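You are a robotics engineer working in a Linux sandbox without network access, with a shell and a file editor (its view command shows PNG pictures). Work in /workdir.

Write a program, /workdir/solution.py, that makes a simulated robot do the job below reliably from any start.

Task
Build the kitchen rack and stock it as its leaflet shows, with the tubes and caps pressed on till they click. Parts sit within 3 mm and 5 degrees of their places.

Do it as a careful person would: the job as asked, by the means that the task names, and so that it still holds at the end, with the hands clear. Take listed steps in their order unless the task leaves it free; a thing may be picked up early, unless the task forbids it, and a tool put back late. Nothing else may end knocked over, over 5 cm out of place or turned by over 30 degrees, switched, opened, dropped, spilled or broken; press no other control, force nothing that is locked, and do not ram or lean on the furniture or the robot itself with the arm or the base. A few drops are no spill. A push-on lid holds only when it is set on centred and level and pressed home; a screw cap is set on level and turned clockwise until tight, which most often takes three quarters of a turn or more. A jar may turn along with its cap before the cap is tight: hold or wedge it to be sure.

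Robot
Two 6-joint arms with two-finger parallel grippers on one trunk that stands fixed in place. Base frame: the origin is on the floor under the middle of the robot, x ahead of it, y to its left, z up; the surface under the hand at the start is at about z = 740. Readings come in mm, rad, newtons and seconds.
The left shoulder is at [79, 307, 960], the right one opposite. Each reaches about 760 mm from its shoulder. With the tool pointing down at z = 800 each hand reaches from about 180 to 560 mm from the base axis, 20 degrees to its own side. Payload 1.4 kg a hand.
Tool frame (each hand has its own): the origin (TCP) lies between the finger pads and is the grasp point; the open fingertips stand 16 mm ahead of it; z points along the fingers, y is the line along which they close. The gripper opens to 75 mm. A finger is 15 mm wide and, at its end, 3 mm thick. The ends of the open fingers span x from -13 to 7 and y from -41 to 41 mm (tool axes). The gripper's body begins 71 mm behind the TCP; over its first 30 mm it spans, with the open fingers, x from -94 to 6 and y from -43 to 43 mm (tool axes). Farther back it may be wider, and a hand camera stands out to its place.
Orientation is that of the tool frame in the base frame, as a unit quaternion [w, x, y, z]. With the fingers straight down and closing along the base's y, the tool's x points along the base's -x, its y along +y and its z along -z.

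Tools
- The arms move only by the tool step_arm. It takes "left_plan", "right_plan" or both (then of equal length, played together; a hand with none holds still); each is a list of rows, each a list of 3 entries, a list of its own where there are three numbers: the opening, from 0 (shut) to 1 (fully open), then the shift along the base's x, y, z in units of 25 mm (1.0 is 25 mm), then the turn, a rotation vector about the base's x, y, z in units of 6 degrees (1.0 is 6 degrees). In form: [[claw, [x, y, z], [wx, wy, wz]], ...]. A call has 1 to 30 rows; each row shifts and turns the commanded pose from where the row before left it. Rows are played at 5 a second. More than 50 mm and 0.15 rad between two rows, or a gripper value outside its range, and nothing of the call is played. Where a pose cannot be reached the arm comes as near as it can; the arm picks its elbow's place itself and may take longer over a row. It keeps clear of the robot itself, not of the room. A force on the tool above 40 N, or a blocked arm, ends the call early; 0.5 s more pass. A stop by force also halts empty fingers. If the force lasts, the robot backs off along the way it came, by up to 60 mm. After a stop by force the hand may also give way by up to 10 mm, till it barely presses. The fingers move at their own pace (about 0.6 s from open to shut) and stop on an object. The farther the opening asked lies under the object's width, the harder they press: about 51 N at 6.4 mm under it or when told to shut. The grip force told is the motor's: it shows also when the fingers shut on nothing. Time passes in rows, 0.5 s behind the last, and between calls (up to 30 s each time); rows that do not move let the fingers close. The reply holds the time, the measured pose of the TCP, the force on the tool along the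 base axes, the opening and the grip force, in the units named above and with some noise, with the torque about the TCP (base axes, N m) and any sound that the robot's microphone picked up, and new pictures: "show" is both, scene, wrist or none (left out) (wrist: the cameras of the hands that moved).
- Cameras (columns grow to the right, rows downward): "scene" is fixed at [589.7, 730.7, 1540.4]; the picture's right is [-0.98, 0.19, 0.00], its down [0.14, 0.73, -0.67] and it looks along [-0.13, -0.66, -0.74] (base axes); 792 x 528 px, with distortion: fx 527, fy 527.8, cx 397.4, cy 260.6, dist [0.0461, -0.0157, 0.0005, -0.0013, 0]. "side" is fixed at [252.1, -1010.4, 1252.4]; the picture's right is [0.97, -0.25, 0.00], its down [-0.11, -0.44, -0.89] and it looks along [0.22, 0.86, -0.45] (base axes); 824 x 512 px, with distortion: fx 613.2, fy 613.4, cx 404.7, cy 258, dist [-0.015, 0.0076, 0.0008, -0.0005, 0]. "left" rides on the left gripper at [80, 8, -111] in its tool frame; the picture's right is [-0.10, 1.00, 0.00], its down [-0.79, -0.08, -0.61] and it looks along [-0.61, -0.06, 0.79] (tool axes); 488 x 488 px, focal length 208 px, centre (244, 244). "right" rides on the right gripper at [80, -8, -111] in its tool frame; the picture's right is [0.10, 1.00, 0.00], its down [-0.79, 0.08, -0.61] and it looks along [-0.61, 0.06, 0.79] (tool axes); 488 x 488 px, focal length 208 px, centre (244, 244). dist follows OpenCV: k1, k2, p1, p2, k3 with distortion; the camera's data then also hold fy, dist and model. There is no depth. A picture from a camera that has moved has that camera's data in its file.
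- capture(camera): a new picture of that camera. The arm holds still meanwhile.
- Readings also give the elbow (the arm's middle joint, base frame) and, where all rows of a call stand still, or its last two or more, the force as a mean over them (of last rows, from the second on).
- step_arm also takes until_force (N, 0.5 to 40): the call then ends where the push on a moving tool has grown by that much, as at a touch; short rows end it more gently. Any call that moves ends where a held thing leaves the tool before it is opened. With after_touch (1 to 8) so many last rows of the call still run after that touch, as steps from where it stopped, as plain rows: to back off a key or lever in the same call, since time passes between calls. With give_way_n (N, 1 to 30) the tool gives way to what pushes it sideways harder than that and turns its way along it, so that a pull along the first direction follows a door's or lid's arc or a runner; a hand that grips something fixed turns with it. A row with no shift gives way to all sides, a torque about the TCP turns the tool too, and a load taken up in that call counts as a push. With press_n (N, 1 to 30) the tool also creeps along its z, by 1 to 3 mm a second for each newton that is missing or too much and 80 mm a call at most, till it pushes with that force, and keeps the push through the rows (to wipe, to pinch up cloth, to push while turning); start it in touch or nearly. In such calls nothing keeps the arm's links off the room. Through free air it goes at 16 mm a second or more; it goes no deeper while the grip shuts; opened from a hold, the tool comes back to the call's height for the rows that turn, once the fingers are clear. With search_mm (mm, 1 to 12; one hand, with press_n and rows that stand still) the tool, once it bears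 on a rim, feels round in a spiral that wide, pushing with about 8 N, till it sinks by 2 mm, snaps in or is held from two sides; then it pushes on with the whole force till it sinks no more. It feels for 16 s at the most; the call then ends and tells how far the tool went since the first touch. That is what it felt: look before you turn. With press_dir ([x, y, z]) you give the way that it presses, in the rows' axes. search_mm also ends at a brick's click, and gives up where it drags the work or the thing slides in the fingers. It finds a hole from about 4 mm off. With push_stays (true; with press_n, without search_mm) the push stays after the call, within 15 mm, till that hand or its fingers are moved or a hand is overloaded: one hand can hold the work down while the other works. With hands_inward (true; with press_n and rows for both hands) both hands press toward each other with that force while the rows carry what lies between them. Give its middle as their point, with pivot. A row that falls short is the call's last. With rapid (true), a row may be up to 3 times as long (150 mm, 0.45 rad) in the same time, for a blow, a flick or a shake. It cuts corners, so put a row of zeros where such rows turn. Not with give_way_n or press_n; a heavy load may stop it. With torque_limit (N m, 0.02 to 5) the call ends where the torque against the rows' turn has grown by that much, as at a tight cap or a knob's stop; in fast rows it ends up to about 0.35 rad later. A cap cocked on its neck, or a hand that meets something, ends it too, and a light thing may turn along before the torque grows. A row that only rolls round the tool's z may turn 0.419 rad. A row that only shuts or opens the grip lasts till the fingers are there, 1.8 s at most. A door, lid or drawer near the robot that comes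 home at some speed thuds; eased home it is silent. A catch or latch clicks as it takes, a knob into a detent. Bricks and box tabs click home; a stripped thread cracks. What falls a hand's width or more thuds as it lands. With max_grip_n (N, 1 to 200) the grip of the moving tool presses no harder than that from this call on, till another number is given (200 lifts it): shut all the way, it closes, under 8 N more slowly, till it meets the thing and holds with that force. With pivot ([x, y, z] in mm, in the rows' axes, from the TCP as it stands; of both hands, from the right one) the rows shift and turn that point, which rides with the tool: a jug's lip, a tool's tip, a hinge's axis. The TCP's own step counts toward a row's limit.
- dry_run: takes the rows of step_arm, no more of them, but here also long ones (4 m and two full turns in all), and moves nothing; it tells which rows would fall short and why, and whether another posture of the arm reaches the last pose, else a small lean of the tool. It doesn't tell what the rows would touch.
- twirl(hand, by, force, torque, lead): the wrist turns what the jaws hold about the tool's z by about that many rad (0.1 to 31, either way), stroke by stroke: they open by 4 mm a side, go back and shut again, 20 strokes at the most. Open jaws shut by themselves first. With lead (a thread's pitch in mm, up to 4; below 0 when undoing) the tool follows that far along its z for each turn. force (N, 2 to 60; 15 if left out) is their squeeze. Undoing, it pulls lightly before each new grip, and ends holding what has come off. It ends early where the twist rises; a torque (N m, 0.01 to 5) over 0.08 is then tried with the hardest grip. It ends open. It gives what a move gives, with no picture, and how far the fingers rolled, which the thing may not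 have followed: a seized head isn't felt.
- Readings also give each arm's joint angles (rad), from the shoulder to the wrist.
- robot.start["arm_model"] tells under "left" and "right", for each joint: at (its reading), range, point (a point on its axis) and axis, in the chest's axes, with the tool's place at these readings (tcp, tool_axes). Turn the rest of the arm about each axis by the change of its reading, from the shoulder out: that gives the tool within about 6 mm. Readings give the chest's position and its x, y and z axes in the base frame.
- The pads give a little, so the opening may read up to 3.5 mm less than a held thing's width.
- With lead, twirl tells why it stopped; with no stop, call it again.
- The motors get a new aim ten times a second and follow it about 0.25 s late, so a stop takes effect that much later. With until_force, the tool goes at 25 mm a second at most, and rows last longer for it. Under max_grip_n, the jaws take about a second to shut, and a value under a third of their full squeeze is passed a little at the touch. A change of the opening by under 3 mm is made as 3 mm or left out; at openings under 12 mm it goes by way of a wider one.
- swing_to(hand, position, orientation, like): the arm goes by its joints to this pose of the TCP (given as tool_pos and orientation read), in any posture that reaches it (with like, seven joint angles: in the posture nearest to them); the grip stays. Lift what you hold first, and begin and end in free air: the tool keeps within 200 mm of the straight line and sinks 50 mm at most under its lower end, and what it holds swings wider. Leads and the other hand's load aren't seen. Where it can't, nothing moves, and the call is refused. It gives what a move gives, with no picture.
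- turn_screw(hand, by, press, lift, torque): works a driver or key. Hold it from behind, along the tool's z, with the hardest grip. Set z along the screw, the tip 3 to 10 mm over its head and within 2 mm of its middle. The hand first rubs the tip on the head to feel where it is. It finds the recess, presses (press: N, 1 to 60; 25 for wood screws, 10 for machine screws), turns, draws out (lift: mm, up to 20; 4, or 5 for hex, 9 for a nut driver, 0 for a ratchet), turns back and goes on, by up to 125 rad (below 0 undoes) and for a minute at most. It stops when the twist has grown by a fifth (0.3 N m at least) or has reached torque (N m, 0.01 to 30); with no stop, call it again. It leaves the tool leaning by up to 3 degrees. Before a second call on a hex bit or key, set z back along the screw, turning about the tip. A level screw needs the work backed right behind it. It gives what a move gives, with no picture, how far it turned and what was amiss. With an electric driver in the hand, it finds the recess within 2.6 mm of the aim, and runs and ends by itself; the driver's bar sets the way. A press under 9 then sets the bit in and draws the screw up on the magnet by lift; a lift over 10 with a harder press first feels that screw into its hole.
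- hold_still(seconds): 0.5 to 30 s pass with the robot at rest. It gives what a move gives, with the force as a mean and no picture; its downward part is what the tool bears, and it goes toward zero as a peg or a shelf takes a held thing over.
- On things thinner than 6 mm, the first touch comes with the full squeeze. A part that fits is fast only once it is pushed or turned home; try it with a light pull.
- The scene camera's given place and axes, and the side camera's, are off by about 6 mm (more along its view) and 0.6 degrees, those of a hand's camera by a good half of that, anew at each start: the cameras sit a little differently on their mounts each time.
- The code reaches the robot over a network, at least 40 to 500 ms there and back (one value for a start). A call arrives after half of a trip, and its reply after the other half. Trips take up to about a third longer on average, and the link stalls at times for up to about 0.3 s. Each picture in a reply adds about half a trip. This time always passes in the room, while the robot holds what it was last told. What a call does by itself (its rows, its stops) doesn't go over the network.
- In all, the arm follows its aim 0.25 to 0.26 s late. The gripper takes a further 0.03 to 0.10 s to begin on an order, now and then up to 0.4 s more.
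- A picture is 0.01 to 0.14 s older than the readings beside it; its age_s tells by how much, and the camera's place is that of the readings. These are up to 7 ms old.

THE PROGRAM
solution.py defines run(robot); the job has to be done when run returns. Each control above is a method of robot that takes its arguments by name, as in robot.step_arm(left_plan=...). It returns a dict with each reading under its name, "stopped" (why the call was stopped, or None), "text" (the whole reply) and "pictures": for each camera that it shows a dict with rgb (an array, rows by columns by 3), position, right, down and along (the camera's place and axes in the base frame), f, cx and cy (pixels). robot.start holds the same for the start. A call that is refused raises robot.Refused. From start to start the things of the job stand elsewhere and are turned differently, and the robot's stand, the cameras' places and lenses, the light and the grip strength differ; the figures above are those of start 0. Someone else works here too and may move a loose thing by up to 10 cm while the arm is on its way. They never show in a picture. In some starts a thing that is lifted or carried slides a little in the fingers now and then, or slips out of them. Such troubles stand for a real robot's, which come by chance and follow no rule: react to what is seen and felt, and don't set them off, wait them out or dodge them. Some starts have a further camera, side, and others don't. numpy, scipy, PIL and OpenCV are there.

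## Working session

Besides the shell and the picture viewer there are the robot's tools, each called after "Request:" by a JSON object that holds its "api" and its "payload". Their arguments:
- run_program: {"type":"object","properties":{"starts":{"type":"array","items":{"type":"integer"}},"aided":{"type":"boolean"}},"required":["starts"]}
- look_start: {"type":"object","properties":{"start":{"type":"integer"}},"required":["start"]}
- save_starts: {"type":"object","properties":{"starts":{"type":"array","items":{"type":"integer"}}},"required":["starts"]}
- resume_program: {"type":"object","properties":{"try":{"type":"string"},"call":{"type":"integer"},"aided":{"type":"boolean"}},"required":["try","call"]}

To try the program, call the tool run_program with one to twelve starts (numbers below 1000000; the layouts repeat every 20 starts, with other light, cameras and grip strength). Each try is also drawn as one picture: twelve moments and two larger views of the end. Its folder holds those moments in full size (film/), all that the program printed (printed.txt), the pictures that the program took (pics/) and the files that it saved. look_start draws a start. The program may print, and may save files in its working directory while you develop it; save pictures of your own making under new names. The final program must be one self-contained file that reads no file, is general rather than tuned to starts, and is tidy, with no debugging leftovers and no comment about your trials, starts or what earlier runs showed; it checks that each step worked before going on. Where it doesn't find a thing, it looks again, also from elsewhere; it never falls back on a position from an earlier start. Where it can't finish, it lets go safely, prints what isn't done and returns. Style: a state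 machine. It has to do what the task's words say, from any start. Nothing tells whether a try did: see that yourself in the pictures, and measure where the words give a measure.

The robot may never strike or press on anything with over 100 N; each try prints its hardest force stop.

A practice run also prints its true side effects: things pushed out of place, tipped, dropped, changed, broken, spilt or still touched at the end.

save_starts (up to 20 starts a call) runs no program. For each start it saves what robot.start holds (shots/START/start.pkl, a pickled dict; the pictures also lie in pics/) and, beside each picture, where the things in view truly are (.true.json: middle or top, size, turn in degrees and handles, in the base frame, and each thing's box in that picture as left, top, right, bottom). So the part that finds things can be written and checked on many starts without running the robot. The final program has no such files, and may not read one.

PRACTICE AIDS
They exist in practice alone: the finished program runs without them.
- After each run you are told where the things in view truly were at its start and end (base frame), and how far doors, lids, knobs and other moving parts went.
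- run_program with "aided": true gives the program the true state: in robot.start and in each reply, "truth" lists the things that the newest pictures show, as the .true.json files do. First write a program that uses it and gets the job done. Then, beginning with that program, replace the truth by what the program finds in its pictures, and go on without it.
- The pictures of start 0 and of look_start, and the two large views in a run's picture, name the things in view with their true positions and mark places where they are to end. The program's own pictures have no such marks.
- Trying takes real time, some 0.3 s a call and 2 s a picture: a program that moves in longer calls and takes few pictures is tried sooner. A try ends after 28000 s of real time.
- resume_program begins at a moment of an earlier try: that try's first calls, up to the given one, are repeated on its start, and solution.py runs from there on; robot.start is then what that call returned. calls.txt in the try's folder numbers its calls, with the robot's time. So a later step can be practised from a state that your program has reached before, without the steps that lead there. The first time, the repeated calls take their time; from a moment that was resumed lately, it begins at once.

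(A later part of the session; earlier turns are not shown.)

```bash
cd /workdir; cat src/p1_geometry.py src/p2_shapes.py src/p4_arm.py src/p5_space.py
```

```text
"""Builds the kitchen rack and stocks it as its leaflet shows.

The arms are soft and their readings are off, so every step is guided by the hand
cameras: known outlines are fitted to the pictures, and one Kalman filter keeps the
errors of both arms and the places of all parts. Units are mm, rad and newtons.
"""
import collections
import contextlib
import functools
import itertools

import cv2
import numpy as np
from scipy.ndimage import distance_transform_edt, map_coordinates
from scipy.sparse.csgraph import dijkstra
from scipy.spatial import ConvexHull, cKDTree
from scipy.spatial.transform import Rotation

# ---------------------------------------------------------------- geometry

X, Y, Z = np.eye(3)
DEG = np.pi / 180
TABLE_Z = 740.0


def norm(v):
    return np.linalg.norm(v, axis=-1)


def unit(v):
    return v / (norm(v)[..., None] + 1e-12)


def frame(R=np.eye(3), p=(0, 0, 0)):
    """Pose matrices from rotations and places; both may be stacks."""
    R, p = np.asarray(R, float), np.asarray(p, float)
    T = np.zeros(np.broadcast_shapes(R.shape[:-2], p.shape[:-1]) + (4, 4))
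    T[..., :3, :3], T[..., :3, 3], T[..., 3, 3] = R, p, 1
    return T


def shift(x=0.0, y=0.0, z=0.0):
    return frame(p=np.stack(np.broadcast_arrays(x, y, z), -1))


def spin(axis, angle):
    """Turn about the x, y or z axis (0, 1, 2)."""
    angle = np.asarray(angle, float)
    T = np.zeros(angle.shape + (4, 4))
    i, j = (axis + 1) % 3, (axis + 2) % 3
    T[..., i, i] = T[..., j, j] = np.cos(angle)
    T[..., j, i], T[..., i, j] = np.sin(angle), -np.sin(angle)
    T[..., axis, axis] = T[..., 3, 3] = 1
    return T


def inverse(T):
    R = np.swapaxes(T[..., :3, :3], -1, -2)
    return frame(R, -(R @ T[..., :3, 3:])[..., 0])


def apply(T, points):
    return points @ np.swapaxes(T[..., :3, :3], -1, -2) + T[..., None, :3, 3]


def moved(T, by):
    """The pose shifted along the world's axes."""
    return frame(T[..., :3, :3], T[..., :3, 3] + by)


def nudge(twist):
    """Pose of a small shift and turn, given as six numbers."""
    return frame(Rotation.from_rotvec(twist[..., 3:]).as_matrix(), twist[..., :3])


def twist_of(T):
    return np.concatenate([T[..., :3, 3], Rotation.from_matrix(T[..., :3, :3]).as_rotvec()], -1)


def adjoint(T):
    """Takes a twist in T's own axes to the axes that T is given in."""
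    R, p = T[:3, :3], T[:3, 3]
    return np.block([[R, np.cross(p, R.T).T], [np.zeros((3, 3)), R]])


def heading(v):
    return np.arctan2(v[..., 1], v[..., 0])


def angle_between(a, b):
    return np.arccos(np.clip((unit(a) * unit(b)).sum(-1), -1, 1))


def blend(A, B, n):
    """n poses from just after A up to B, with the origin on a straight line."""
    u = np.arange(1, n + 1)[:, None] / n
    turn = Rotation.from_matrix(B[:3, :3] @ A[:3, :3].T).as_rotvec()
    return frame(Rotation.from_rotvec(u * turn).as_matrix() @ A[:3, :3], A[:3, 3] + u * (B - A)[:3, 3])


# ---------------------------------------------------------------- arm kinematics

JOINT_LOW = np.array([-2.583, -1.536, 0.035, -1.536, 0.035, -2.059])
JOINT_HIGH = np.array([3.019, 2.059, 3.054, 1.536, 3.107, 2.059])
JOINT_STIFFNESS = np.array([300, 320, 300, 15, 15, 15]) * 1000.0
UPPER_ARM, FOREARM, WRIST_DROP = 264.0, (245.0, 60.0), 74.0
FINGERS_DOWN = frame(np.diag([-1.0, 1, -1]))
WRIST_TO_TOOL = FINGERS_DOWN @ shift(44, 0, 166.3)


def link_frames(side, q):
    """Frames behind each of the six joints, then the tool's; side is 1 for left, -1 for right."""
    q = np.moveaxis(np.asarray(q, float), -1, 0)
    steps = (shift(60, 300 * side, 960) @ spin(2, -side * q[0]),
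             shift(20) @ spin(1, q[1]),
             shift(z=UPPER_ARM) @ spin(1, q[2] - np.pi / 2),
             shift(FOREARM[0], 0, FOREARM[1]) @ spin(1, q[3] - np.pi / 2),
             shift(z=-WRIST_DROP) @ spin(0, side * (q[4] - np.pi / 2)),
             spin(2, side * q[5]),
             WRIST_TO_TOOL)
    return list(itertools.accumulate(steps, np.matmul))


def joints_for(side, tool):
    """Joint angles for tool poses, and the slack (mm) left to full stretch or to a joint's end."""
    wrist = tool @ inverse(WRIST_TO_TOOL)
    w = wrist[..., :3, 3] - (60, 300 * side, 960)
    swing = heading(w)
    M = spin(2, -swing) @ wrist
    pitch = np.arctan2(M[..., 0, 2], M[..., 2, 2])
    lean = np.arcsin(np.clip(-M[..., 1, 2], -1, 1))
    roll = np.arctan2(M[..., 1, 0], M[..., 1, 1])
    r = np.hypot(w[..., 0], w[..., 1]) - 20 + WRIST_DROP * np.sin(pitch)
    z = w[..., 2] + WRIST_DROP * np.cos(pitch)
    a, b, span = UPPER_ARM, np.hypot(*FOREARM), np.hypot(r, z)
    d = np.clip(span, 30, a + b - 1e-6)
    rise = np.arctan2(z, r)
    upper = np.pi / 2 - rise - np.arccos((a * a + d * d - b * b) / (2 * a * d))
    fore = np.arctan2(FOREARM[1], FOREARM[0]) - rise + np.arccos((b * b + d * d - a * a) / (2 * b * d))
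    q = np.stack([-side * swing, upper, fore - upper + np.pi / 2, pitch - fore + np.pi / 2,
                  side * lean + np.pi / 2, side * roll], -1)
    room = np.minimum(q - JOINT_LOW, JOINT_HIGH - q).min(-1)
    return q, np.minimum(a + b - span, 200 * room)


def joint_motions(side, q, point):
    """How a point on the tool moves with each joint."""
    signs, links = (-side, 1, 1, 1, side, side), link_frames(side, q)
    return np.array([np.cross(s * T[:3, k], point - T[:3, 3]) for T, k, s in zip(links, (2, 1, 1, 1, 0, 2), signs)])


def aimed(azimuth, tilt, roll=0.0):
    """Tool turned from straight down: leaning by tilt toward azimuth, then about its closing normal."""
    return spin(2, azimuth) @ spin(0, roll) @ spin(1, -np.asarray(tilt, float)) @ FINGERS_DOWN


# ---------------------------------------------------------------- shapes

TRAY_HALF, TRAY_CORNER, TRAY_WALL, TRAY_FLOOR, TRAY_RIM = (115.0, 75.0), 14.0, 2.5, 4.0, 18.0
PEGS = np.array([[97.0, 57, 0], [-97, 57, 0], [-97, -57, 0], [97, -57, 0]])
PEG_RADIUS, PEG_TOP, COLLAR_RADIUS = 7.6, 32.0, 12.0
BASE_PADS, SHELF_FEET = 3.0, 12.0
TUBE_RADIUS, TUBE_BORE = 11.0, 8.0
CAP_RADIUS, CAP_HEIGHT = 12.0, 21.0
BOX_LENGTH, BOX_WIDTH = 180.0, 56.0
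FULL_OPENING, FINGERTIP = 75.0, 16.0

# Colours are log(R/G) and log(B/G) less those of the table, each with its spread.
GREEN = [(-0.58, 0.08, 0.24, 0.16)]
BEIGE = [(-0.13, 0.14, 0.06, 0.07)]
ORANGE = [(0.50, -0.60, 0.17, 0.30)]
STEEL = [(-0.17, 0.27, 0.09, 0.14)]
BLUE = [(-0.65, 0.65, 0.30, 0.22), (-0.16, 0.25, 0.08, 0.10)]
PINK = [(0.22, 0.34, 0.14, 0.13), (0.60, 0.40, 0.30, 0.20)]
WOOD = [(0.0, 0.0, 0.09, 0.12)]
YELLOW = [(0.04, -0.90, 0.12, 0.35), (0.22, -0.30, 0.12, 0.16)]


class Hull:
    """A convex piece of a solid."""

    def __init__(self, points):
        self.points = np.asarray(points, float)
        self.planes = np.unique(ConvexHull(self.points).equations.round(5), axis=0)
        self.middle = (self.points.min(0) + self.points.max(0)) / 2
        self.radius = norm(self.points - self.middle).max()


def block(xs, ys, zs):
    return Hull(list(itertools.product(xs, ys, zs)))


def around(n):
    a = (np.arange(n) + 0.5) * 2 * np.pi / n
    return np.c_[np.cos(a), np.sin(a), np.zeros(n)]


def column(at, profile, n=16):
    """Upright round piece; profile lists (height, radius)."""
    return Hull(np.vstack([at + around(n) * r * 1.01 + Z * z for z, r in profile]))


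def line(a, b, n):
    """Samples on an edge: their places, and the half step to the next one."""
    a, b = np.asarray(a, float), np.asarray(b, float)
    return a + (np.arange(n)[:, None] + 0.5) / n * (b - a), np.tile((b - a) / n / 2, (n, 1))


def ring(at, radius, n):
    return at + around(n) * radius, np.cross(Z, around(n)) * radius * np.pi / n * 0.6


def rounded_outline(inset):
    """Corner arcs of the tray's outline, in order, as (points, outward normals)."""
    normals = around(16)
    centres = np.sign(normals) * (TRAY_HALF[0] - TRAY_CORNER, TRAY_HALF[1] - TRAY_CORNER, 0)
    return centres + normals * (TRAY_CORNER - inset), normals


def tray_loop(inset, z):
    points, normals = rounded_outline(inset)
    a, b = TRAY_HALF[0] - inset, TRAY_HALF[1] - inset
    u, v = TRAY_HALF[0] - TRAY_CORNER, TRAY_HALF[1] - TRAY_CORNER
    return ([(points + Z * z, np.cross(Z, normals) * 1.5)]
            + [line((-u, s * b, z), (u, s * b, z), 24) for s in (1, -1)]
            + [line((s * a, -v, z), (s * a, v, z), 15) for s in (1, -1)])


def outside(a, b):
    return np.hypot(np.maximum(a, 0), np.maximum(b, 0)) + np.minimum(np.maximum(a, b), 0)


def lattice(xs, ys, zs, radius=0.0):
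    return [(*p, radius) for p in itertools.product(xs, ys, zs)]


class Shape:
    """A solid with the edges by which it is known in a picture.

    Outlines count only where something else lies behind them, creases wherever they show.
    Flanks are upright cones (place, z0, r0, z1, r1, samples) whose edges depend on the eye.
    For keeping clear, a shape is also given as blocks (x, y, half x, half y, corner radius,
    bottom, top; mirrored in x and y) and as a cloud of balls (x, y, z, radius).
    """

    def __init__(self, hulls, colours, outlines=(), creases=(), flanks=(), blocks=(), balls=(), shiny=False):
        self.hulls, self.colours, self.flanks, self.shiny = hulls, np.array(colours), flanks, shiny
        self.outlines, self.creases = list(outlines), list(creases)
        self.blocks, self.balls = blocks, np.array(balls, float)
        self.corners = np.vstack([h.points for h in hulls])
        self.low, self.high = self.corners.min(0), self.corners.max(0)
        self.radius, self.middle = norm(self.corners).max(), (self.low + self.high) / 2

    def distance(self, points):
        """From points in the shape's axes to its blocks."""
        x, y, z = np.abs(points[..., 0]), np.abs(points[..., 1]), points[..., 2]
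        nearest = np.inf
        for cx, cy, hx, hy, r, bottom, top in self.blocks:
            flat = outside(np.abs(x - cx) - hx + r, np.abs(y - cy) - hy + r) - r
            nearest = np.minimum(nearest, outside(flat, np.maximum(bottom - z, z - top)))
        return nearest

    def edges(self, eye):
        """Samples on the edges: their places, their steps, the edge that each lies on and whether that is a crease."""
        parts = list(self.outlines)
        for at, z0, r0, z1, r1, n in self.flanks:
            to_eye = (eye - at)[:2]
            half = np.arccos(np.clip((r0 + (r1 - r0) * (eye[2] - z0) / (z1 - z0)) / norm(to_eye), -1, 1))
            for a in heading(to_eye) + half, heading(to_eye) - half:
                out = np.array([np.cos(a), np.sin(a), 0])
                parts.append(line(at + out * r0 + Z * z0, at + out * r1 + Z * z1, n))
        points, steps = zip(*parts, *self.creases)
        edge = np.repeat(np.arange(len(points)), [len(p) for p in points])
        return np.vstack(points), np.vstack(steps), edge, edge >= len(parts)

    def depth(self, eye, rays):
        """How far unit rays from the eye run before they meet the solid."""
        nearest = np.full(len(rays), np.inf)
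        for hull in self.hulls:
            to_hull = hull.middle - eye
            close = np.flatnonzero(to_hull @ to_hull - np.maximum(rays @ to_hull, 0) ** 2 < hull.radius ** 2)
            if len(close):
                slope = rays[close] @ hull.planes[:, :3].T + 1e-12
                t = -(hull.planes[:, :3] @ eye + hull.planes[:, 3]) / slope
                enter = np.where(slope < 0, t, -np.inf).max(1)
                hit = (enter < np.where(slope > 0, t, np.inf).min(1)) & (enter > 0)
                nearest[close] = np.minimum(nearest[close], np.where(hit, enter, np.inf))
        return nearest


def tray_shape(colours, feet):
    """Base or shelf; the origin is the middle of its underside."""
    outer, inner, under = (rounded_outline(i)[0] for i in (-0.25, TRAY_WALL, 1.5))
    hulls = [Hull(np.vstack([under, outer + Z * 2.5, outer + Z * TRAY_FLOOR]))]
    for i in range(1, 17, 2):
        for piece in [(i + k) % 16 for k in (0, 1)], [(i + k) % 16 for k in (1, 2)]:
            wall = np.vstack([outer[piece], inner[piece]])
            hulls.append(Hull(np.vstack([wall + Z * 2.5, wall + Z * TRAY_RIM])))
    outlines = tray_loop(0, TRAY_RIM) + tray_loop(TRAY_WALL, TRAY_RIM) + tray_loop(1, 1)
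    creases, flanks = [], []
    for at in PEGS:
        peg = [(TRAY_RIM, PEG_RADIUS), (PEG_TOP - 3.5, PEG_RADIUS), (PEG_TOP, 5.5)]
        hulls += [column(at, [(TRAY_FLOOR, COLLAR_RADIUS), (TRAY_RIM, COLLAR_RADIUS)]), column(at, peg)]
        creases += [ring(at + Z * TRAY_RIM, COLLAR_RADIUS, 16), ring(at + Z * PEG_TOP, 5.5, 10)]
        corner = np.sign(at) * (TRAY_HALF[0] - TRAY_CORNER, TRAY_HALF[1] - TRAY_CORNER, 0)
        flanks += [(at, TRAY_FLOOR, COLLAR_RADIUS, TRAY_RIM, COLLAR_RADIUS, 3), (at, *peg[0], *peg[1], 4),
                   (at, *peg[1], *peg[2], 1), (corner, 3, TRAY_CORNER, TRAY_RIM - 1, TRAY_CORNER, 3)]
        if feet > BASE_PADS:
            foot = [(0, PEG_RADIUS), (3.5 - feet, PEG_RADIUS), (-feet, 5.5)]
            hulls.append(column(at, foot))
            flanks.append((at, *foot[0], *foot[1], 3))
            outlines.append(ring(at - Z * feet, 5.5, 10))
    (a, b), (px, py, _), w = TRAY_HALF, PEGS[0], TRAY_WALL / 2
    blocks = [(0, 0, a, b, TRAY_CORNER, 0, TRAY_FLOOR), (a - w, 0, w, b - 6, 0, 0, TRAY_RIM), (0, b - w, a - 6, w, 0, 0, TRAY_RIM),
              (px, py, *[COLLAR_RADIUS] * 3, 0, TRAY_RIM), (px, py, *[PEG_RADIUS] * 3, -feet, PEG_TOP)]
    balls = (lattice(np.linspace(9 - a, a - 9, 13), (9 - b, b - 9), [9], 9) + lattice((9 - a, a - 9), np.linspace(-50, 50, 7), [9], 9)
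             + lattice(np.linspace(-84, 84, 8), np.linspace(-44, 44, 5), [9], 9) + lattice((-px, px), (-py, py), (7 - feet, 25), 7))
    return Shape(hulls, colours, outlines, creases, flanks, blocks, balls)


def tube_shape(length):
    """The origin is the tube's middle, z its axis."""
    origin, ends = np.zeros(3), (-length / 2, length / 2)
    profile = [(z, TUBE_RADIUS) for z in ends]
    return Shape([column(origin, profile)], STEEL, [ring(Z * z, TUBE_RADIUS, 20) for z in ends],
                 [ring(Z * z, TUBE_BORE, 18) for z in ends], [(origin, z, TUBE_RADIUS, 0, TUBE_RADIUS, 8) for z in ends],
                 [(0, 0, *[TUBE_RADIUS] * 3, *ends)], lattice([0], [0], np.linspace(ends[0] + 9, ends[1] - 9, 7), TUBE_RADIUS), shiny=True)


def cap_shape():
    """The origin is the middle of the cap's mouth."""
    origin, profile = np.zeros(3), [(0, CAP_RADIUS), (CAP_HEIGHT, CAP_RADIUS)]
    return Shape([column(origin, profile)], GREEN, [ring(Z * z, r, 24) for z, r in profile], [],
                 [(origin, *profile[0], *profile[1], 6)], [(0, 0, *[CAP_RADIUS] * 3, 0, CAP_HEIGHT)],
                 [(0, 0, CAP_HEIGHT / 2, CAP_RADIUS)])


def box_shape(height, colours):
    """The origin is the middle of the box's bottom."""
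    a, b = BOX_LENGTH / 2, BOX_WIDTH / 2
    hull = block((-a, a), (-b, b), (0, height))
    edges = [line(p, q, int(norm(q - p) / 12) + 6)
             for p, q in itertools.combinations(hull.points, 2) if np.count_nonzero(p - q) == 1]
    balls = lattice(np.linspace(3 - a, a - 3, 13), np.linspace(3 - b, b - 3, 4), (3, height - 3), 3)
    return Shape([hull], colours, [], edges, [], [(0, 0, a, b, 0, 0, height)], balls)


# A finger in tool axes, y from its pad: (z, x of its back, x of its front, thickness).
FINGER = [(16, -4.7, 7, 2.8), (2, -17.1, 7, 5.4), (-6, -22.2, 7, 6.6), (-20, -31.4, 7, 11.4), (-35, -48, 7, 18),
          (-50, -94, 7, 30), (-71, -94, 7, 30)]
HAND_BODY = [block((-94, 6), (-43, 43), (-90, -71)), block((-94, 7), (-43, 43), (-71, -58)),
             column(np.array([-44.0, 0, 0]), [(-90, 30), (-200, 30)], 8)]


def hand_shape(opening):
    """The gripper at an opening, in tool axes."""
    hulls, outlines = list(HAND_BODY), []
    for s in (1, -1):
        levels = [np.array([(x, s * (opening / 2 + y), z) for x in (back, front) for y in (0.3, thick)])
                  for z, back, front, thick in FINGER]
        hulls += [Hull(np.vstack(pair)) for pair in zip(levels, levels[1:])]
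        outlines += [line(a[3], b[3], n) for a, b, n in zip(levels, levels[1:], (7, 4, 8, 8))]
        outlines += [line(a[0], b[0], n) for a, b, n in zip(levels, levels[1:], (7, 4, 8))]
        outlines += [line(levels[0][2], levels[0][k], 2) for k in (0, 3)]
    return Shape(hulls, STEEL, outlines)


def finger_balls():
    """Balls that fill one finger, y from its pad."""
    z, back, front, thick = np.array(FINGER[::-1]).T
    balls = []
    for at in (14.6, 10, 5, 0, -7, -15, -25, -38, -59):
        r = min(np.interp(at, z, thick) / 2, 13)
        x0, x1 = np.interp(at, z, back) + r, 7 - r
        balls += lattice(np.linspace(x0, x1, int((x1 - x0) / (2.5 * r + 5)) + 2), [r + 0.3 + 3 * (at < -50)], [at], r)
    return np.array(balls)


FINGER_BALLS = finger_balls()
PALM_BALLS = np.array(lattice(np.linspace(-82, -6, 4), (-31, 0, 31), [-76], 13) + lattice([-44], [0], (-108, -138, -168), 31)
                      + lattice((0, 20, 40, 60), [0], [-121], 9))
CAMERA_BALL = np.array([88.0, 8, -121, 16])
FOREARM_BALLS = np.array(lattice(np.linspace(0, FOREARM[0], 6), [0], [FOREARM[1]], 42))
WRIST_BALLS = np.array([[40.0, 0, -30, 28], [62, 0, -WRIST_DROP, 38]])


def hand_balls(side, opening):
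    """Balls that fill the hand, in tool axes: the fingers' come first."""
    finger = FINGER_BALLS + (0, opening / 2, 0, 0)
    return np.vstack([finger, finger * (1, -1, 1, 1), PALM_BALLS, CAMERA_BALL * (1, side, 1, 1)])


SHAPES = {"base": tray_shape(GREEN, BASE_PADS), "beige shelf": tray_shape(BEIGE, SHELF_FEET),
          "orange shelf": tray_shape(ORANGE, SHELF_FEET), "long tube": tube_shape(85), "short tube": tube_shape(60),
          "cap": cap_shape(), "blue box": box_shape(50, BLUE), "pink box": box_shape(36, PINK), "yellow box": box_shape(40, YELLOW)}


# ---------------------------------------------------------------- arms

class Arm:
    """One arm: its readings, its command, and the model of how the true pose departs from them."""

    def __init__(self, belief, name, readings):
        self.belief, self.name, self.side = belief, name, 1 if name == "left" else -1
        self.offsets = belief.add(np.array([1, 1, 1, 2, 2, 2]) * DEG, np.array([0, 0.4, 0, 0, 0, 0]) * DEG)
        self.waves = belief.add(np.full(12, 0.5 * DEG))
        self.backlash = belief.add(np.full(6, 0.08 * DEG), 0.08 * DEG)
        self.footing = belief.add(spread(6, 4, 0.6, 0.3), np.array([0, 0, 0, 0, -0.6 * DEG, 0]))
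        self.rest = belief.add(self.REST)
        self.berth = shift(280, 520 * self.side, 1030) @ aimed(45 * DEG * self.side, 15 * DEG)
        self.q, self.lag, self.held, self.opening = None, np.zeros(6), None, -1
        self.fingers = Thing(belief, "fingers", None, frame(), spread(0.1, 0.1, 0.05, 0.05), self)
        self.read(readings)
        self.command, self.claw = self.reading, min(1.0, self.opening / FULL_OPENING)
        right, along = np.array([-0.0977 * self.side, 0.9952, 0]), np.array([-0.61, -0.0597 * self.side, 0.7902])
        mount = frame(Rotation.from_matrix(np.c_[right, np.cross(along, right), along]).as_matrix(), (80.6, 8 * self.side, -110.6))
        self.camera = Thing(belief, name, None, mount, spread(2.5, 3.5, 0.4, 0.4), self)

    REST = spread(0.9, 0.9, 0.3, 0.3)

    def read(self, readings):
        w, x, y, z = readings[self.name + "_orientation"]
        self.reading = frame(Rotation.from_quat([x, y, z, w]).as_matrix(), readings[self.name + "_tool_pos"])
        self.force = np.array(readings.get(self.name + "_mean force", readings[self.name + "_ft_force"]), float)
        opening = readings[self.name + "_gripper_width"]
        if abs(opening - self.opening) > 0.25:
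            self.opening, self.fingers.shape = opening, hand_shape(opening)
        q = joints_for(self.side, self.reading)[0]
        if self.q is not None and np.abs(q - self.q).max() > 0.0015:
            self.lag = np.clip(self.lag + (q - self.q) / (0.15 * DEG), -1, 1)
            keep = np.exp(-norm(q - self.q) / 0.8 - 0.04)
            belief = self.belief
            belief.x[self.rest] *= keep
            belief.P[self.rest] *= keep
            belief.P[:, self.rest] *= keep
            belief.loosen(self.rest, self.REST * np.sqrt(1 - keep ** 2))
        self.q = q

    def joint_errors(self, q):
        x = self.belief.x
        return x[self.offsets] + x[self.waves][:6] * np.sin(q) + x[self.waves][6:] * np.cos(q) - x[self.backlash] * self.lag

    @property
    def foot(self):
        origin = shift(60, 300 * self.side, 920)
        return origin @ nudge(self.belief.x[self.footing]) @ inverse(origin)

    @property
    def links(self):
        return [self.foot @ T for T in link_frames(self.side, self.q + self.joint_errors(self.q))]

    @property
    def pose(self):
        """Where the tool truly is."""
        return self.tool_at(self.q)

    def tool_at(self, q):
        return self.foot @ link_frames(self.side, q + self.joint_errors(q))[-1] @ nudge(self.belief.x[self.rest])

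    def jacobian(self):
        belief, signs = self.belief, (-self.side, 1, 1, 1, self.side, self.side)
        axes = np.array([s * adjoint(T)[:, 3 + k] for T, k, s in zip(self.links, (2, 1, 1, 1, 0, 2), signs)]).T
        J = belief.columns(self.offsets, axes)
        J[:, self.waves] = np.c_[axes * np.sin(self.q), axes * np.cos(self.q)]
        J[:, self.backlash] = -axes * self.lag
        J[:, self.footing] = adjoint(shift(60, 300 * self.side, 920))
        J[:, self.rest] = adjoint(self.pose)
        return J

    def joints(self, tool):
        """Joint readings at which the tool truly has these poses, and the slack left there."""
        q, slack = joints_for(self.side, inverse(self.foot) @ tool @ inverse(nudge(self.belief.x[self.rest])))
        q = q - self.joint_errors(q - self.joint_errors(q))
        return q, np.minimum(slack, 200 * np.minimum(q - JOINT_LOW, JOINT_HIGH - q).min(-1))

    def reading_for(self, tool):
        return link_frames(self.side, self.joints(tool)[0])[-1]

    def balls(self, q, opening, load=None):
        """Places and radii of balls that fill the hand, the forearm and a load (shape, pose in the hand)."""
        hand = hand_balls(self.side, opening)
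        if load is not None:
            hand = np.vstack([hand, np.c_[apply(load[1], load[0].balls[:, :3]), load[0].balls[:, 3]]])
        links = link_frames(self.side, q + self.joint_errors(q))
        places = [apply(self.tool_at(q), hand[:, :3]), apply(links[2], FOREARM_BALLS[:, :3]), apply(links[3], WRIST_BALLS[:, :3])]
        return np.concatenate(places, -2), np.r_[hand[:, 3], FOREARM_BALLS[:, 3], WRIST_BALLS[:, 3]]

    @property
    def load(self):
        return None if self.held is None else (self.held.shape, self.held.local)


# ---------------------------------------------------------------- free space

ROBOT_STAND = Shape([block((-167, 167), (-430, 430), (790, 1010))], STEEL,
                    blocks=[(0, 0, 167, 430, 0, 790, 858), (60, 300, 55, 55, 55, 858, 1010)])
TRAVEL_FLOOR, UNSEEN_TOP = TABLE_Z + 58, TABLE_Z + 300


def on_grid(grid, places):
    """The values of a grid over the table, under these places."""
    at = (places[..., :2] - TABLE_GRID[0, 0, :2]) / GRID_STEP
    return map_coordinates(grid, np.moveaxis(at, -1, 0), order=1, mode="nearest")


class Space:
    """What an arm has to keep clear of: a floor, solids given as (shape, pose), the other arm's balls,
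    and what may stand where the table was not seen, given as a grid of distances."""

    def __init__(self, solids, other_arm=None, to_unseen=None):
        self.solids = [(shape, inverse(pose)) for shape, pose in solids]
        self.other, self.to_unseen = other_arm, to_unseen

    def gaps(self, places, radii, table=True, within=40.0):
        """Each ball's distance from the nearest obstacle, where that is under the given reach."""
        flat = places.reshape(-1, 3)
        size = np.broadcast_to(radii, places.shape[:-1]).ravel()
        nearest = flat[:, 2] - TRAVEL_FLOOR if table else np.full(len(flat), np.inf)
        low, high = flat.min(0) - within - size.max(), flat.max(0) + within + size.max()
        for shape, to_shape in self.solids:
            centre = -to_shape[:3, 3] @ to_shape[:3, :3]
            if norm(centre - np.clip(centre, low, high)) < shape.radius:
                local = flat @ to_shape[:3, :3].T + to_shape[:3, 3]
                near = np.flatnonzero(np.maximum(shape.low - local, local - shape.high).max(1) < within + size)
                nearest[near] = np.minimum(nearest[near], shape.distance(local[near]))
        if self.to_unseen is not None:
            nearest = np.minimum(nearest, outside(on_grid(self.to_unseen, flat), flat[:, 2] - UNSEEN_TOP))
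        if self.other is not None:
            centres, sizes = self.other
            far, which = cKDTree(centres).query(flat, 3, distance_upper_bound=within + 110)
            nearest = np.minimum(nearest, (far - np.append(sizes, 0)[which]).min(1) - 15)
        return np.minimum(nearest - size, within).reshape(places.shape[:-1])


def joint_path(a, b, step):
    """Joint angles from a to b, about step mm of the hand's way apart."""
    n = int(joint_distance(a, b) / step) + 2
    return a + np.linspace(0, 1, n)[:, None] * (b - a)


def joint_distance(a, b):
    return norm((a - b) * (550, 450, 380, 220, 200, 130))


def find_route(arm, goal, space, room):
    """Joint angles to pass from where the arm is to the goal, with this much room but at the ends; or None."""
    rng = np.random.default_rng(room)
    nodes = [arm.q, goal]
    for end in (arm.q, goal):
        tool = arm.tool_at(end)
        inward = -unit((tool[:3, 3] - (60, 300 * arm.side, 0)) * (1, 1, 0))
        steps = [Z * up + inward * back for up, back in ((40, 0), (90, 20), (150, 50), (220, 110), (50, 70), (110, 140))]
        q, slack = arm.joints(moved(tool[None], np.array(steps + [-80 * tool[:3, 2]])))
        nodes += list(q[slack > 3])
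    for _ in range(24):
        high = arm.q + rng.uniform(-0.2, 1.2, 6) * (goal - arm.q)
        high[1:3] = rng.uniform(-0.1, 0.8), rng.uniform(1.5, 2.2)
        high[3] = rng.uniform(-0.1, 0.1) + (arm.q[1:4].sum() + goal[1:4].sum()) / 2 - high[1:3].sum()
        nodes.append(np.clip(high, JOINT_LOW + 0.05, JOINT_HIGH - 0.05))
    nodes = np.array(nodes)
    opening = max(arm.opening, arm.claw * FULL_OPENING)
    at_ends = space.gaps(*arm.balls(nodes[:2], opening, arm.load))
    upright = arm.held is not None and arm.held.shape.radius > 80

    def free(a, b):
        path = joint_path(nodes[a], nodes[b], 14)
        way = np.array([joint_distance(path, end) for end in nodes[:2]])
        need = np.minimum((at_ends[:, None] - 2 + room / 250 * way[..., None]).min(0), room)
        leans = upright and (arm.tool_at(path) @ arm.held.local)[:, 2, 2].min() < np.cos(40 * DEG)
        return not leans and (space.gaps(*arm.balls(path, opening, arm.load)) > need).all()

    cost, checked = joint_distance(nodes[:, None], nodes) + 60, set()
    for _ in range(300):
        length, before = dijkstra(cost, False, 1, return_predecessors=True)
        if length[0] > 1e5:
            break
        way = [0]
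        while way[-1] != 1:
            way.append(before[way[-1]])
        for leg in zip(way, way[1:]):
            if leg not in checked and not free(*leg):
                cost[leg] = cost[leg[::-1]] = 1e6
                break
            checked.add(leg)
        else:
            return nodes[way]
    return None
```

```bash
cd /workdir; cat src/p6_cell.py src/p6z_scout.py
```

```text
# ---------------------------------------------------------------- moving and looking

class Trouble(Exception):
    """A step did not go as planned; the state machine looks again and retries."""


def least_quality(kind):
    """Tubes mirror the table, so that some of their edges never show."""
    return 0.45 if family(kind) == "tube" else 0.5


class Cell:
    """The robot with all it knows of the table."""

    def __init__(self, robot):
        self.robot, self.belief = robot, Belief()
        self.arms = [Arm(self.belief, name, robot.start) for name in ("left", "right")]
        self.parts, self.table_colours, self.sounds = [], {}, []
        self.to_unseen = None

    def other(self, arm):
        return self.arms[arm is self.arms[0]]

    def space(self, arm=None, without=(), more=()):
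        """Obstacles; those for a moving arm include the other one as it stands."""
        solids = [(p.shape, p.pose) for p in self.parts if p not in without and (arm is None or p is not arm.held)]
        other = arm and self.other(arm)
        return Space([*solids, *more, (ROBOT_STAND, frame())], other and other.balls(other.q, other.opening), self.to_unseen)

    def play(self, arm, commands=(), claw=None, hold=0, show="none", **options):
        """Sends commanded poses as rows of steps, and takes in the readings."""
        arm.claw = arm.claw if claw is None else float(np.clip(claw / FULL_OPENING, 0, 1))
        poses = [arm.command]
        for pose in commands:
            way = twist_of(inverse(poses[-1]) @ pose)
            poses += list(blend(poses[-1], pose, int(max(norm(way[:3]) / 48, norm(way[3:]) / 0.145)) + 1))
        rows = [[arm.claw, ((b - a)[:3, 3] / 25).tolist(), (twist_of(b @ inverse(a))[3:] / (6 * DEG)).tolist()]
                for a, b in zip(poses, poses[1:] + poses[-1:] * hold)] if len(poses) > 1 else [[arm.claw, [0] * 3, [0] * 3]] * hold
        for first in range(0, len(rows), 30):
            last = first + 30 >= len(rows)
            reply = self.robot.step_arm(**{arm.name + "_plan": rows[first:first + 30]}, show=show if last else "none", **options)
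            for each in self.arms:
                each.read(reply)
            self.sounds.append(str(reply.get("heard", "")))
            if reply["stopped"] or f"{arm.name} hand out of reach" in reply["text"]:
                arm.command = arm.reading
                return reply
        arm.command = poses[-1]
        return reply

    def glide(self, arm, pose, step=15.0, **options):
        """A straight move; the command keeps the lead that it has on the soft joints."""
        goal = arm.reading_for(pose)
        goal = frame(goal[:3, :3] @ arm.reading[:3, :3].T @ arm.command[:3, :3], (goal - arm.reading + arm.command)[:3, 3])
        way = twist_of(inverse(arm.command) @ goal)
        n = int(max(norm(way[:3]), 200 * norm(way[3:])) / step) + 1
        ends = np.r_[8 * np.arange(1, n), 8 * n - np.array([3, 1, 0] if n > 1 else [0])] - 1
        return self.play(arm, blend(arm.command, goal, 8 * n)[ends], **options)

    def settle(self, arm, pose, tolerance=1.0, tries=4):
        """Small corrections in free air, until the hand is at the pose."""
        for _ in range(tries):
            miss = twist_of(inverse(arm.pose) @ pose)
            if np.hypot(norm(miss[:3]), 50 * norm(miss[3:])) < tolerance:
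                break
            self.glide(arm, pose, hold=1)

    def travel(self, arm, pose, claw=None):
        """A long move by a free way."""
        if claw is not None:
            arm.claw = claw / FULL_OPENING
        routes = (find_route(arm, arm.joints(pose)[0], self.space(arm), room) for room in (30, 20, 12, 6))
        route = next((route for route in routes if route is not None), None)
        if route is None:
            raise Trouble(f"no free way for the {arm.name} arm")
        path = np.vstack([joint_path(a, b, 2)[1:] for a, b in zip(route, route[1:])])
        tools = link_frames(arm.side, np.vstack([arm.q, path]))[-1]
        turn = norm(np.diff(tools[:, :3, :3], axis=0).reshape(-1, 9)) / 2 ** 0.5
        way = np.cumsum(np.maximum(norm(np.diff(tools[:, :3, 3], axis=0)), turn * 340))
        top, stops = 38.0 if arm.held is None else 28.0, [way[-1]]
        while stops[-1] > 0:
            stops.append(stops[-1] - min(top, 4 + 0.7 * (way[-1] - stops[-1]), 10 + 0.5 * stops[-1]))
        rows = np.unique(np.minimum(np.searchsorted(way, stops[:-1]), len(path) - 1))
        arm.command = arm.reading
        if self.play(arm, tools[1:][rows])["stopped"] or norm((arm.pose - pose)[:3, 3]) > 40:
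            raise Trouble(f"the {arm.name} arm was stopped on its way")

    def picture(self, reply, camera):
        picture = Picture(reply["pictures"][camera.kind], camera, self.table_colours.get(camera.kind))
        self.table_colours[camera.kind] = picture.table_colour
        return picture

    def screens(self, thing):
        """Whatever may hide the thing."""
        others = [p for p in self.parts if norm(p.place - thing.place) < 420] + [arm.fingers for arm in self.arms]
        return [(p.shape, p.pose) for p in others if p is not thing]

    def fit(self, picture, thing, slip=None, axes=np.eye(4)):
        """Fits a thing to a picture; where that goes badly and a slip of this size explains it, the slip is taken as real."""
        fit = Fit(picture, thing, self.screens(thing))
        least = least_quality(thing.kind)
        if slip is not None and fit.count > 0 and (fit.quality < least + 0.15 or fit.surprise > 3.5):
            before = self.belief.P[thing.at, thing.at].copy()
            thing.loosen(slip, axes)
            other = Fit(picture, thing, self.screens(thing))
            if other.count > 12 and other.quality > least + 0.1 and other.quality > fit.quality + 0.12 - 0.03 * fit.surprise:
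                fit = other
            else:
                self.belief.P[thing.at, thing.at] = before
        fit.good = fit.quality > least and fit.surprise < 6
        return fit

    def measure(self, picture, thing, slip=None, axes=np.eye(4)):
        """Takes in a thing's fit to a picture if it is good."""
        fit = self.fit(picture, thing, slip, axes)
        if fit.good:
            fit.accept()
        return fit.good

    def look(self, arm, hold=2):
        return self.picture(self.play(arm, hold=hold, show="wrist"), arm.camera)

    def idle(self, arm):
        """Whether the arm is parked."""
        return norm(arm.pose[:3, 3] - arm.berth[:3, 3]) < 40

    def park(self, arm):
        """Takes an arm up and out of the other's way."""
        if not self.idle(arm):
            self.travel(arm, arm.berth)

    def view(self, arm, target, distance, toward):
        """Takes a picture of a place from well above the table, looking as nearly along the given way as the arm can."""
        azimuth, tilt, roll = np.mgrid[0:360:30, 0:61:10, 0:360:30].reshape(3, -1) * DEG
        sight = frame(p=target) @ aimed(azimuth, tilt) @ spin(2, roll)
        tools = sight @ shift(z=-distance) @ spin(0, -22 * DEG) @ inverse(arm.camera.local)
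        q, slack = arm.joints(tools)
        cost = angle_between(sight[:, :3, 2], toward) / DEG + joint_distance(q, arm.q) / 40 + 12 * np.abs(q[:, 5])
        order = [i for i in np.argsort(cost) if slack[i] > 15 and tools[i, 2, 3] > TABLE_Z + 120][:150]
        if order:
            self.park(self.other(arm))
            places, radii = arm.balls(q[order], FULL_OPENING, arm.load)
            free = (self.space(arm).gaps(places, radii) > 25).all(1) & (places[..., 2] - radii > TABLE_Z + 95).all(1)
            if free.any():
                self.travel(arm, tools[order[free.argmax()]], FULL_OPENING if arm.held is None else None)
                return self.look(arm)
        raise Trouble(f"the {arm.name} arm can't look there")
# ---------------------------------------------------------------- keeping track of the parts

STOCK = {"base": 1, "orange shelf": 1, "pink box": 1, "blue box": 1, "yellow box": 1, "beige shelf": 1,
         "cap": 4, "long tube": 4, "short tube": 4}
UNKNOWN = (300, 60)
OVERVIEWS = [(300, 380, 20, 10), (480, 380, 25, 22), (500, 230, -20, 25), (320, 180, -15, 8)]


class Part(Thing):
    """A part of the job, with the evidence that it is there and, for a tube, that it is a long one."""

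    def __init__(self, belief, kind, pose):
        super().__init__(belief, kind, SHAPES[kind], pose, lying_doubt(kind, pose, *UNKNOWN))
        self.sightings, self.longness = 1, 0.0

    @property
    def sure(self):
        return self.sightings >= 2 and (family(self.kind) != "tube" or abs(self.longness) > 1.1)

    @property
    def middle(self):
        return apply(self.pose, self.shape.middle[None])[0]


class Scout(Cell):
    """Finds the parts on the table, and finds them again when they have moved."""

    def __init__(self, robot):
        super().__init__(robot)
        self.bare, self.last_seen, self.rng = np.zeros(TABLE_GRID.shape[:2]), [], np.random.default_rng(0)
        self.probe = Thing(self.belief, "probe", None, frame(), np.ones(6))
        for arm in self.arms:
            self.measure(self.picture(robot.start, arm.camera), arm.fingers)

    @property
    def loose(self):
        return [p for p in self.parts if p.parent is None]

    def lacking(self):
        return [kind for kind, n in STOCK.items() if sum(p.kind == kind and p.sure for p in self.parts) < n]

    def lose(self, part):
        self.parts.remove(part)
        self.last_seen.append(part.middle)

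    def colours(self, picture, kind, but=None):
        others = [p for p in self.parts if p is not but] + [arm.fingers for arm in self.arms]
        return Colours(picture, kind, picture.covered(others))

    def review(self, picture, part):
        """Checks a loose part against a picture: True if it is seen, False if it is gone, None if that can't be told."""
        if norm(part.place - picture.camera.place) > 650:
            return None
        fit = self.fit(picture, part, lying_doubt(part.kind, part.pose, 10, 8))
        if fit.count == 0:
            return None
        verdict = self.colours(picture, part.kind, part).judge(picture.camera.pose @ fit.pose)
        if fit.good and verdict.filled > (0.25 if fit.quality > 0.65 else 0.45):
            fit.accept()
            part.sightings = min(part.sightings + (verdict.in_view > 0.5), 3)
            if family(part.kind) == "tube" and verdict.in_view > 0.75 and abs(part.longness) < 2.5:
                self.weigh_length(picture, part)
            return True
        if verdict.in_view < 0.7:
            return None
        part.sightings -= 3 if verdict.filled < 0.35 else 1
        if part.sightings <= 0:
            self.lose(part)
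        return False

    def weigh_length(self, picture, tube):
        """Adds what the colours and the edges at a tube's ends tell of its length."""
        vote, poses = self.colours(picture, tube.kind, tube).tube_lengths(tube.pose)
        vote = 0.6 * (vote - 0.15)
        for sign, (kind, pose) in zip((1, -1), poses.items()):
            self.probe.shape = SHAPES[kind]
            self.probe.put(pose, lying_doubt(kind, pose, 3, 3))
            fit = Fit(picture, self.probe, self.screens(tube))
            for end in (1, -1) if fit.count else ():
                weight = fit.outline.weight * (end * fit.outline.points[:, 2] > SHAPES[kind].high[2] - 0.01)
                vote += sign * 1.3 * weight @ (fit.met - 0.4) / max(weight.sum(), 2)
        tube.longness += np.clip(vote, -1, 1)
        kind = "long tube" if tube.longness > 0 else "short tube"
        if kind != tube.kind:
            tube.kind, tube.shape = kind, SHAPES[kind]
            tube.put(poses[kind], lying_doubt(kind, poses[kind], *UNKNOWN))
            self.first_fit(picture, tube).accept()

    def first_fit(self, picture, thing):
        return Fit(picture, thing, self.screens(thing), roughly_there=True)

    def discover(self, picture, kind, rest):
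        """Takes up the parts of a kind that lie in this way in the picture and are not yet known."""
        colours, probe = self.colours(picture, kind), self.probe
        small = colours.shape.radius < 60
        for _, pose in colours.guesses(rest, 12 if small else 3):
            if self.space().gaps(apply(pose, colours.shape.middle[None]), 0, table=False)[0] < 6:
                continue
            if family(kind) == "tube":
                vote, poses = colours.tube_lengths(pose)
                kind = "long tube" if vote > 0 else "short tube"
                pose = poses[kind]
            probe.shape = SHAPES[kind]
            probe.put(pose, lying_doubt(kind, pose, *UNKNOWN))
            fit = self.first_fit(picture, probe)
            verdict = self.colours(picture, kind).judge(picture.camera.pose @ fit.pose)
            if small:
                found = fit.quality > (0.72 if kind == "cap" else 0.5) and verdict.filled > 0.55 and verdict.worst_border > 0.35
            else:
                found = fit.quality > 0.68 and verdict.worst_filled > 0.5
            if found and verdict.in_view > (0.75 if small else 0.55):
                part = Part(self.belief, kind, pose)
                self.parts.append(part)
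                self.first_fit(picture, part).accept()
                if family(kind) == "tube":
                    self.weigh_length(picture, part)
                if not small:
                    break

    def scan(self, picture, odd=False):
        """Takes in all that a picture shows of the table; odd also looks for parts that have fallen over."""
        for part in sorted(self.loose, key=lambda p: (not p.sure, -p.shape.radius)):
            self.review(picture, part)
        picture.silhouettes.clear()
        for kind in dict.fromkeys(k.replace("long", "short") for k in self.lacking()):
            for rest in ways_to_lie(kind)[:None if odd else 1]:
                self.discover(picture, kind, rest)
        local = apply(inverse(picture.camera.pose), TABLE_GRID)
        clear = picture.wood * ~picture.covered([arm.fingers for arm in self.arms])
        self.bare = np.maximum(self.bare, picture.lookup(clear, local) * (norm(local) < 800))

    def inspect(self, target, distance, lean, odd=False):
        """Scans a picture of a place, taken from a side that is chosen by chance."""
        toward = aimed(self.rng.uniform(0, 2 * np.pi), lean * DEG)[:3, 2]
        for arm in sorted(self.arms, key=lambda arm: -arm.side * (target[1] + self.rng.normal() * 50)):
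            with contextlib.suppress(Trouble):
                return self.scan(self.view(arm, target, distance, toward), odd)

    def overview(self):
        """Scans the whole table from above."""
        for arm, (x, y, azimuth, tilt) in itertools.product(self.arms, OVERVIEWS):
            with contextlib.suppress(Trouble):
                self.park(self.other(arm))
                self.travel(arm, shift(x, y * arm.side, 1005) @ aimed(azimuth * arm.side * DEG, tilt * DEG))
                self.scan(self.look(arm))

    def survey(self):
        """Looks again, and from elsewhere, until every part is known for sure."""
        places = [np.array([x, y, TABLE_Z]) for y in (420, 150, -420, -150) for x in (360, 620)]
        asked = collections.Counter()
        for attempt in range(30):
            lacking = [family(kind) for kind in self.lacking()]
            if not lacking:
                break
            for kind in "long tube", "short tube":
                tubes = [p for p in self.loose if p.kind == kind and p.sure]
                if sum(p.kind == kind and p.sure for p in self.parts) > STOCK[kind] and "tube" in lacking:
                    min(tubes, key=lambda p: abs(p.longness)).longness *= 0.1
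            unsure = [p for p in self.loose if not p.sure and family(p.kind) in lacking and asked[p] < 3]
            if unsure:
                asked[unsure[0]] += 1
                self.inspect(unsure[0].middle, 290, 20)
            elif self.last_seen and asked[None] < 3:
                asked[None] += 1
                self.inspect(self.last_seen[-1] * (1, 1, 0) + Z * TABLE_Z, 330, 20, odd=True)
            else:
                asked["table"] += 1
                self.inspect(places[asked["table"] % len(places)] + self.rng.normal(size=3) * (40, 60, 0), 330, 20, odd=True)
        self.last_seen.clear()
        for part in self.loose:
            if not part.sure and part.kind not in self.lacking():
                self.parts.remove(part)

    def map_table(self):
        """Works out how far each place is from where the table has not been seen, and from where something may stand."""
        covered = Space([(p.shape, p.pose) for p in self.parts]).gaps(TABLE_GRID + 14 * Z, 0, table=False) < 12
        self.bare = np.maximum(self.bare, covered)
        doubtful = cv2.morphologyEx(cv2.medianBlur(np.uint8(self.bare < 0.6), 5), cv2.MORPH_OPEN, np.ones((7, 7), np.uint8)) > 0
        self.to_edge = distance_transform_edt(~doubtful) * GRID_STEP
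        far = doubtful & ((TABLE_GRID[..., 0] > 600) | (np.abs(TABLE_GRID[..., 1]) > 680))
        self.to_unseen = (distance_transform_edt(~far) - distance_transform_edt(far)) * GRID_STEP + 20
```

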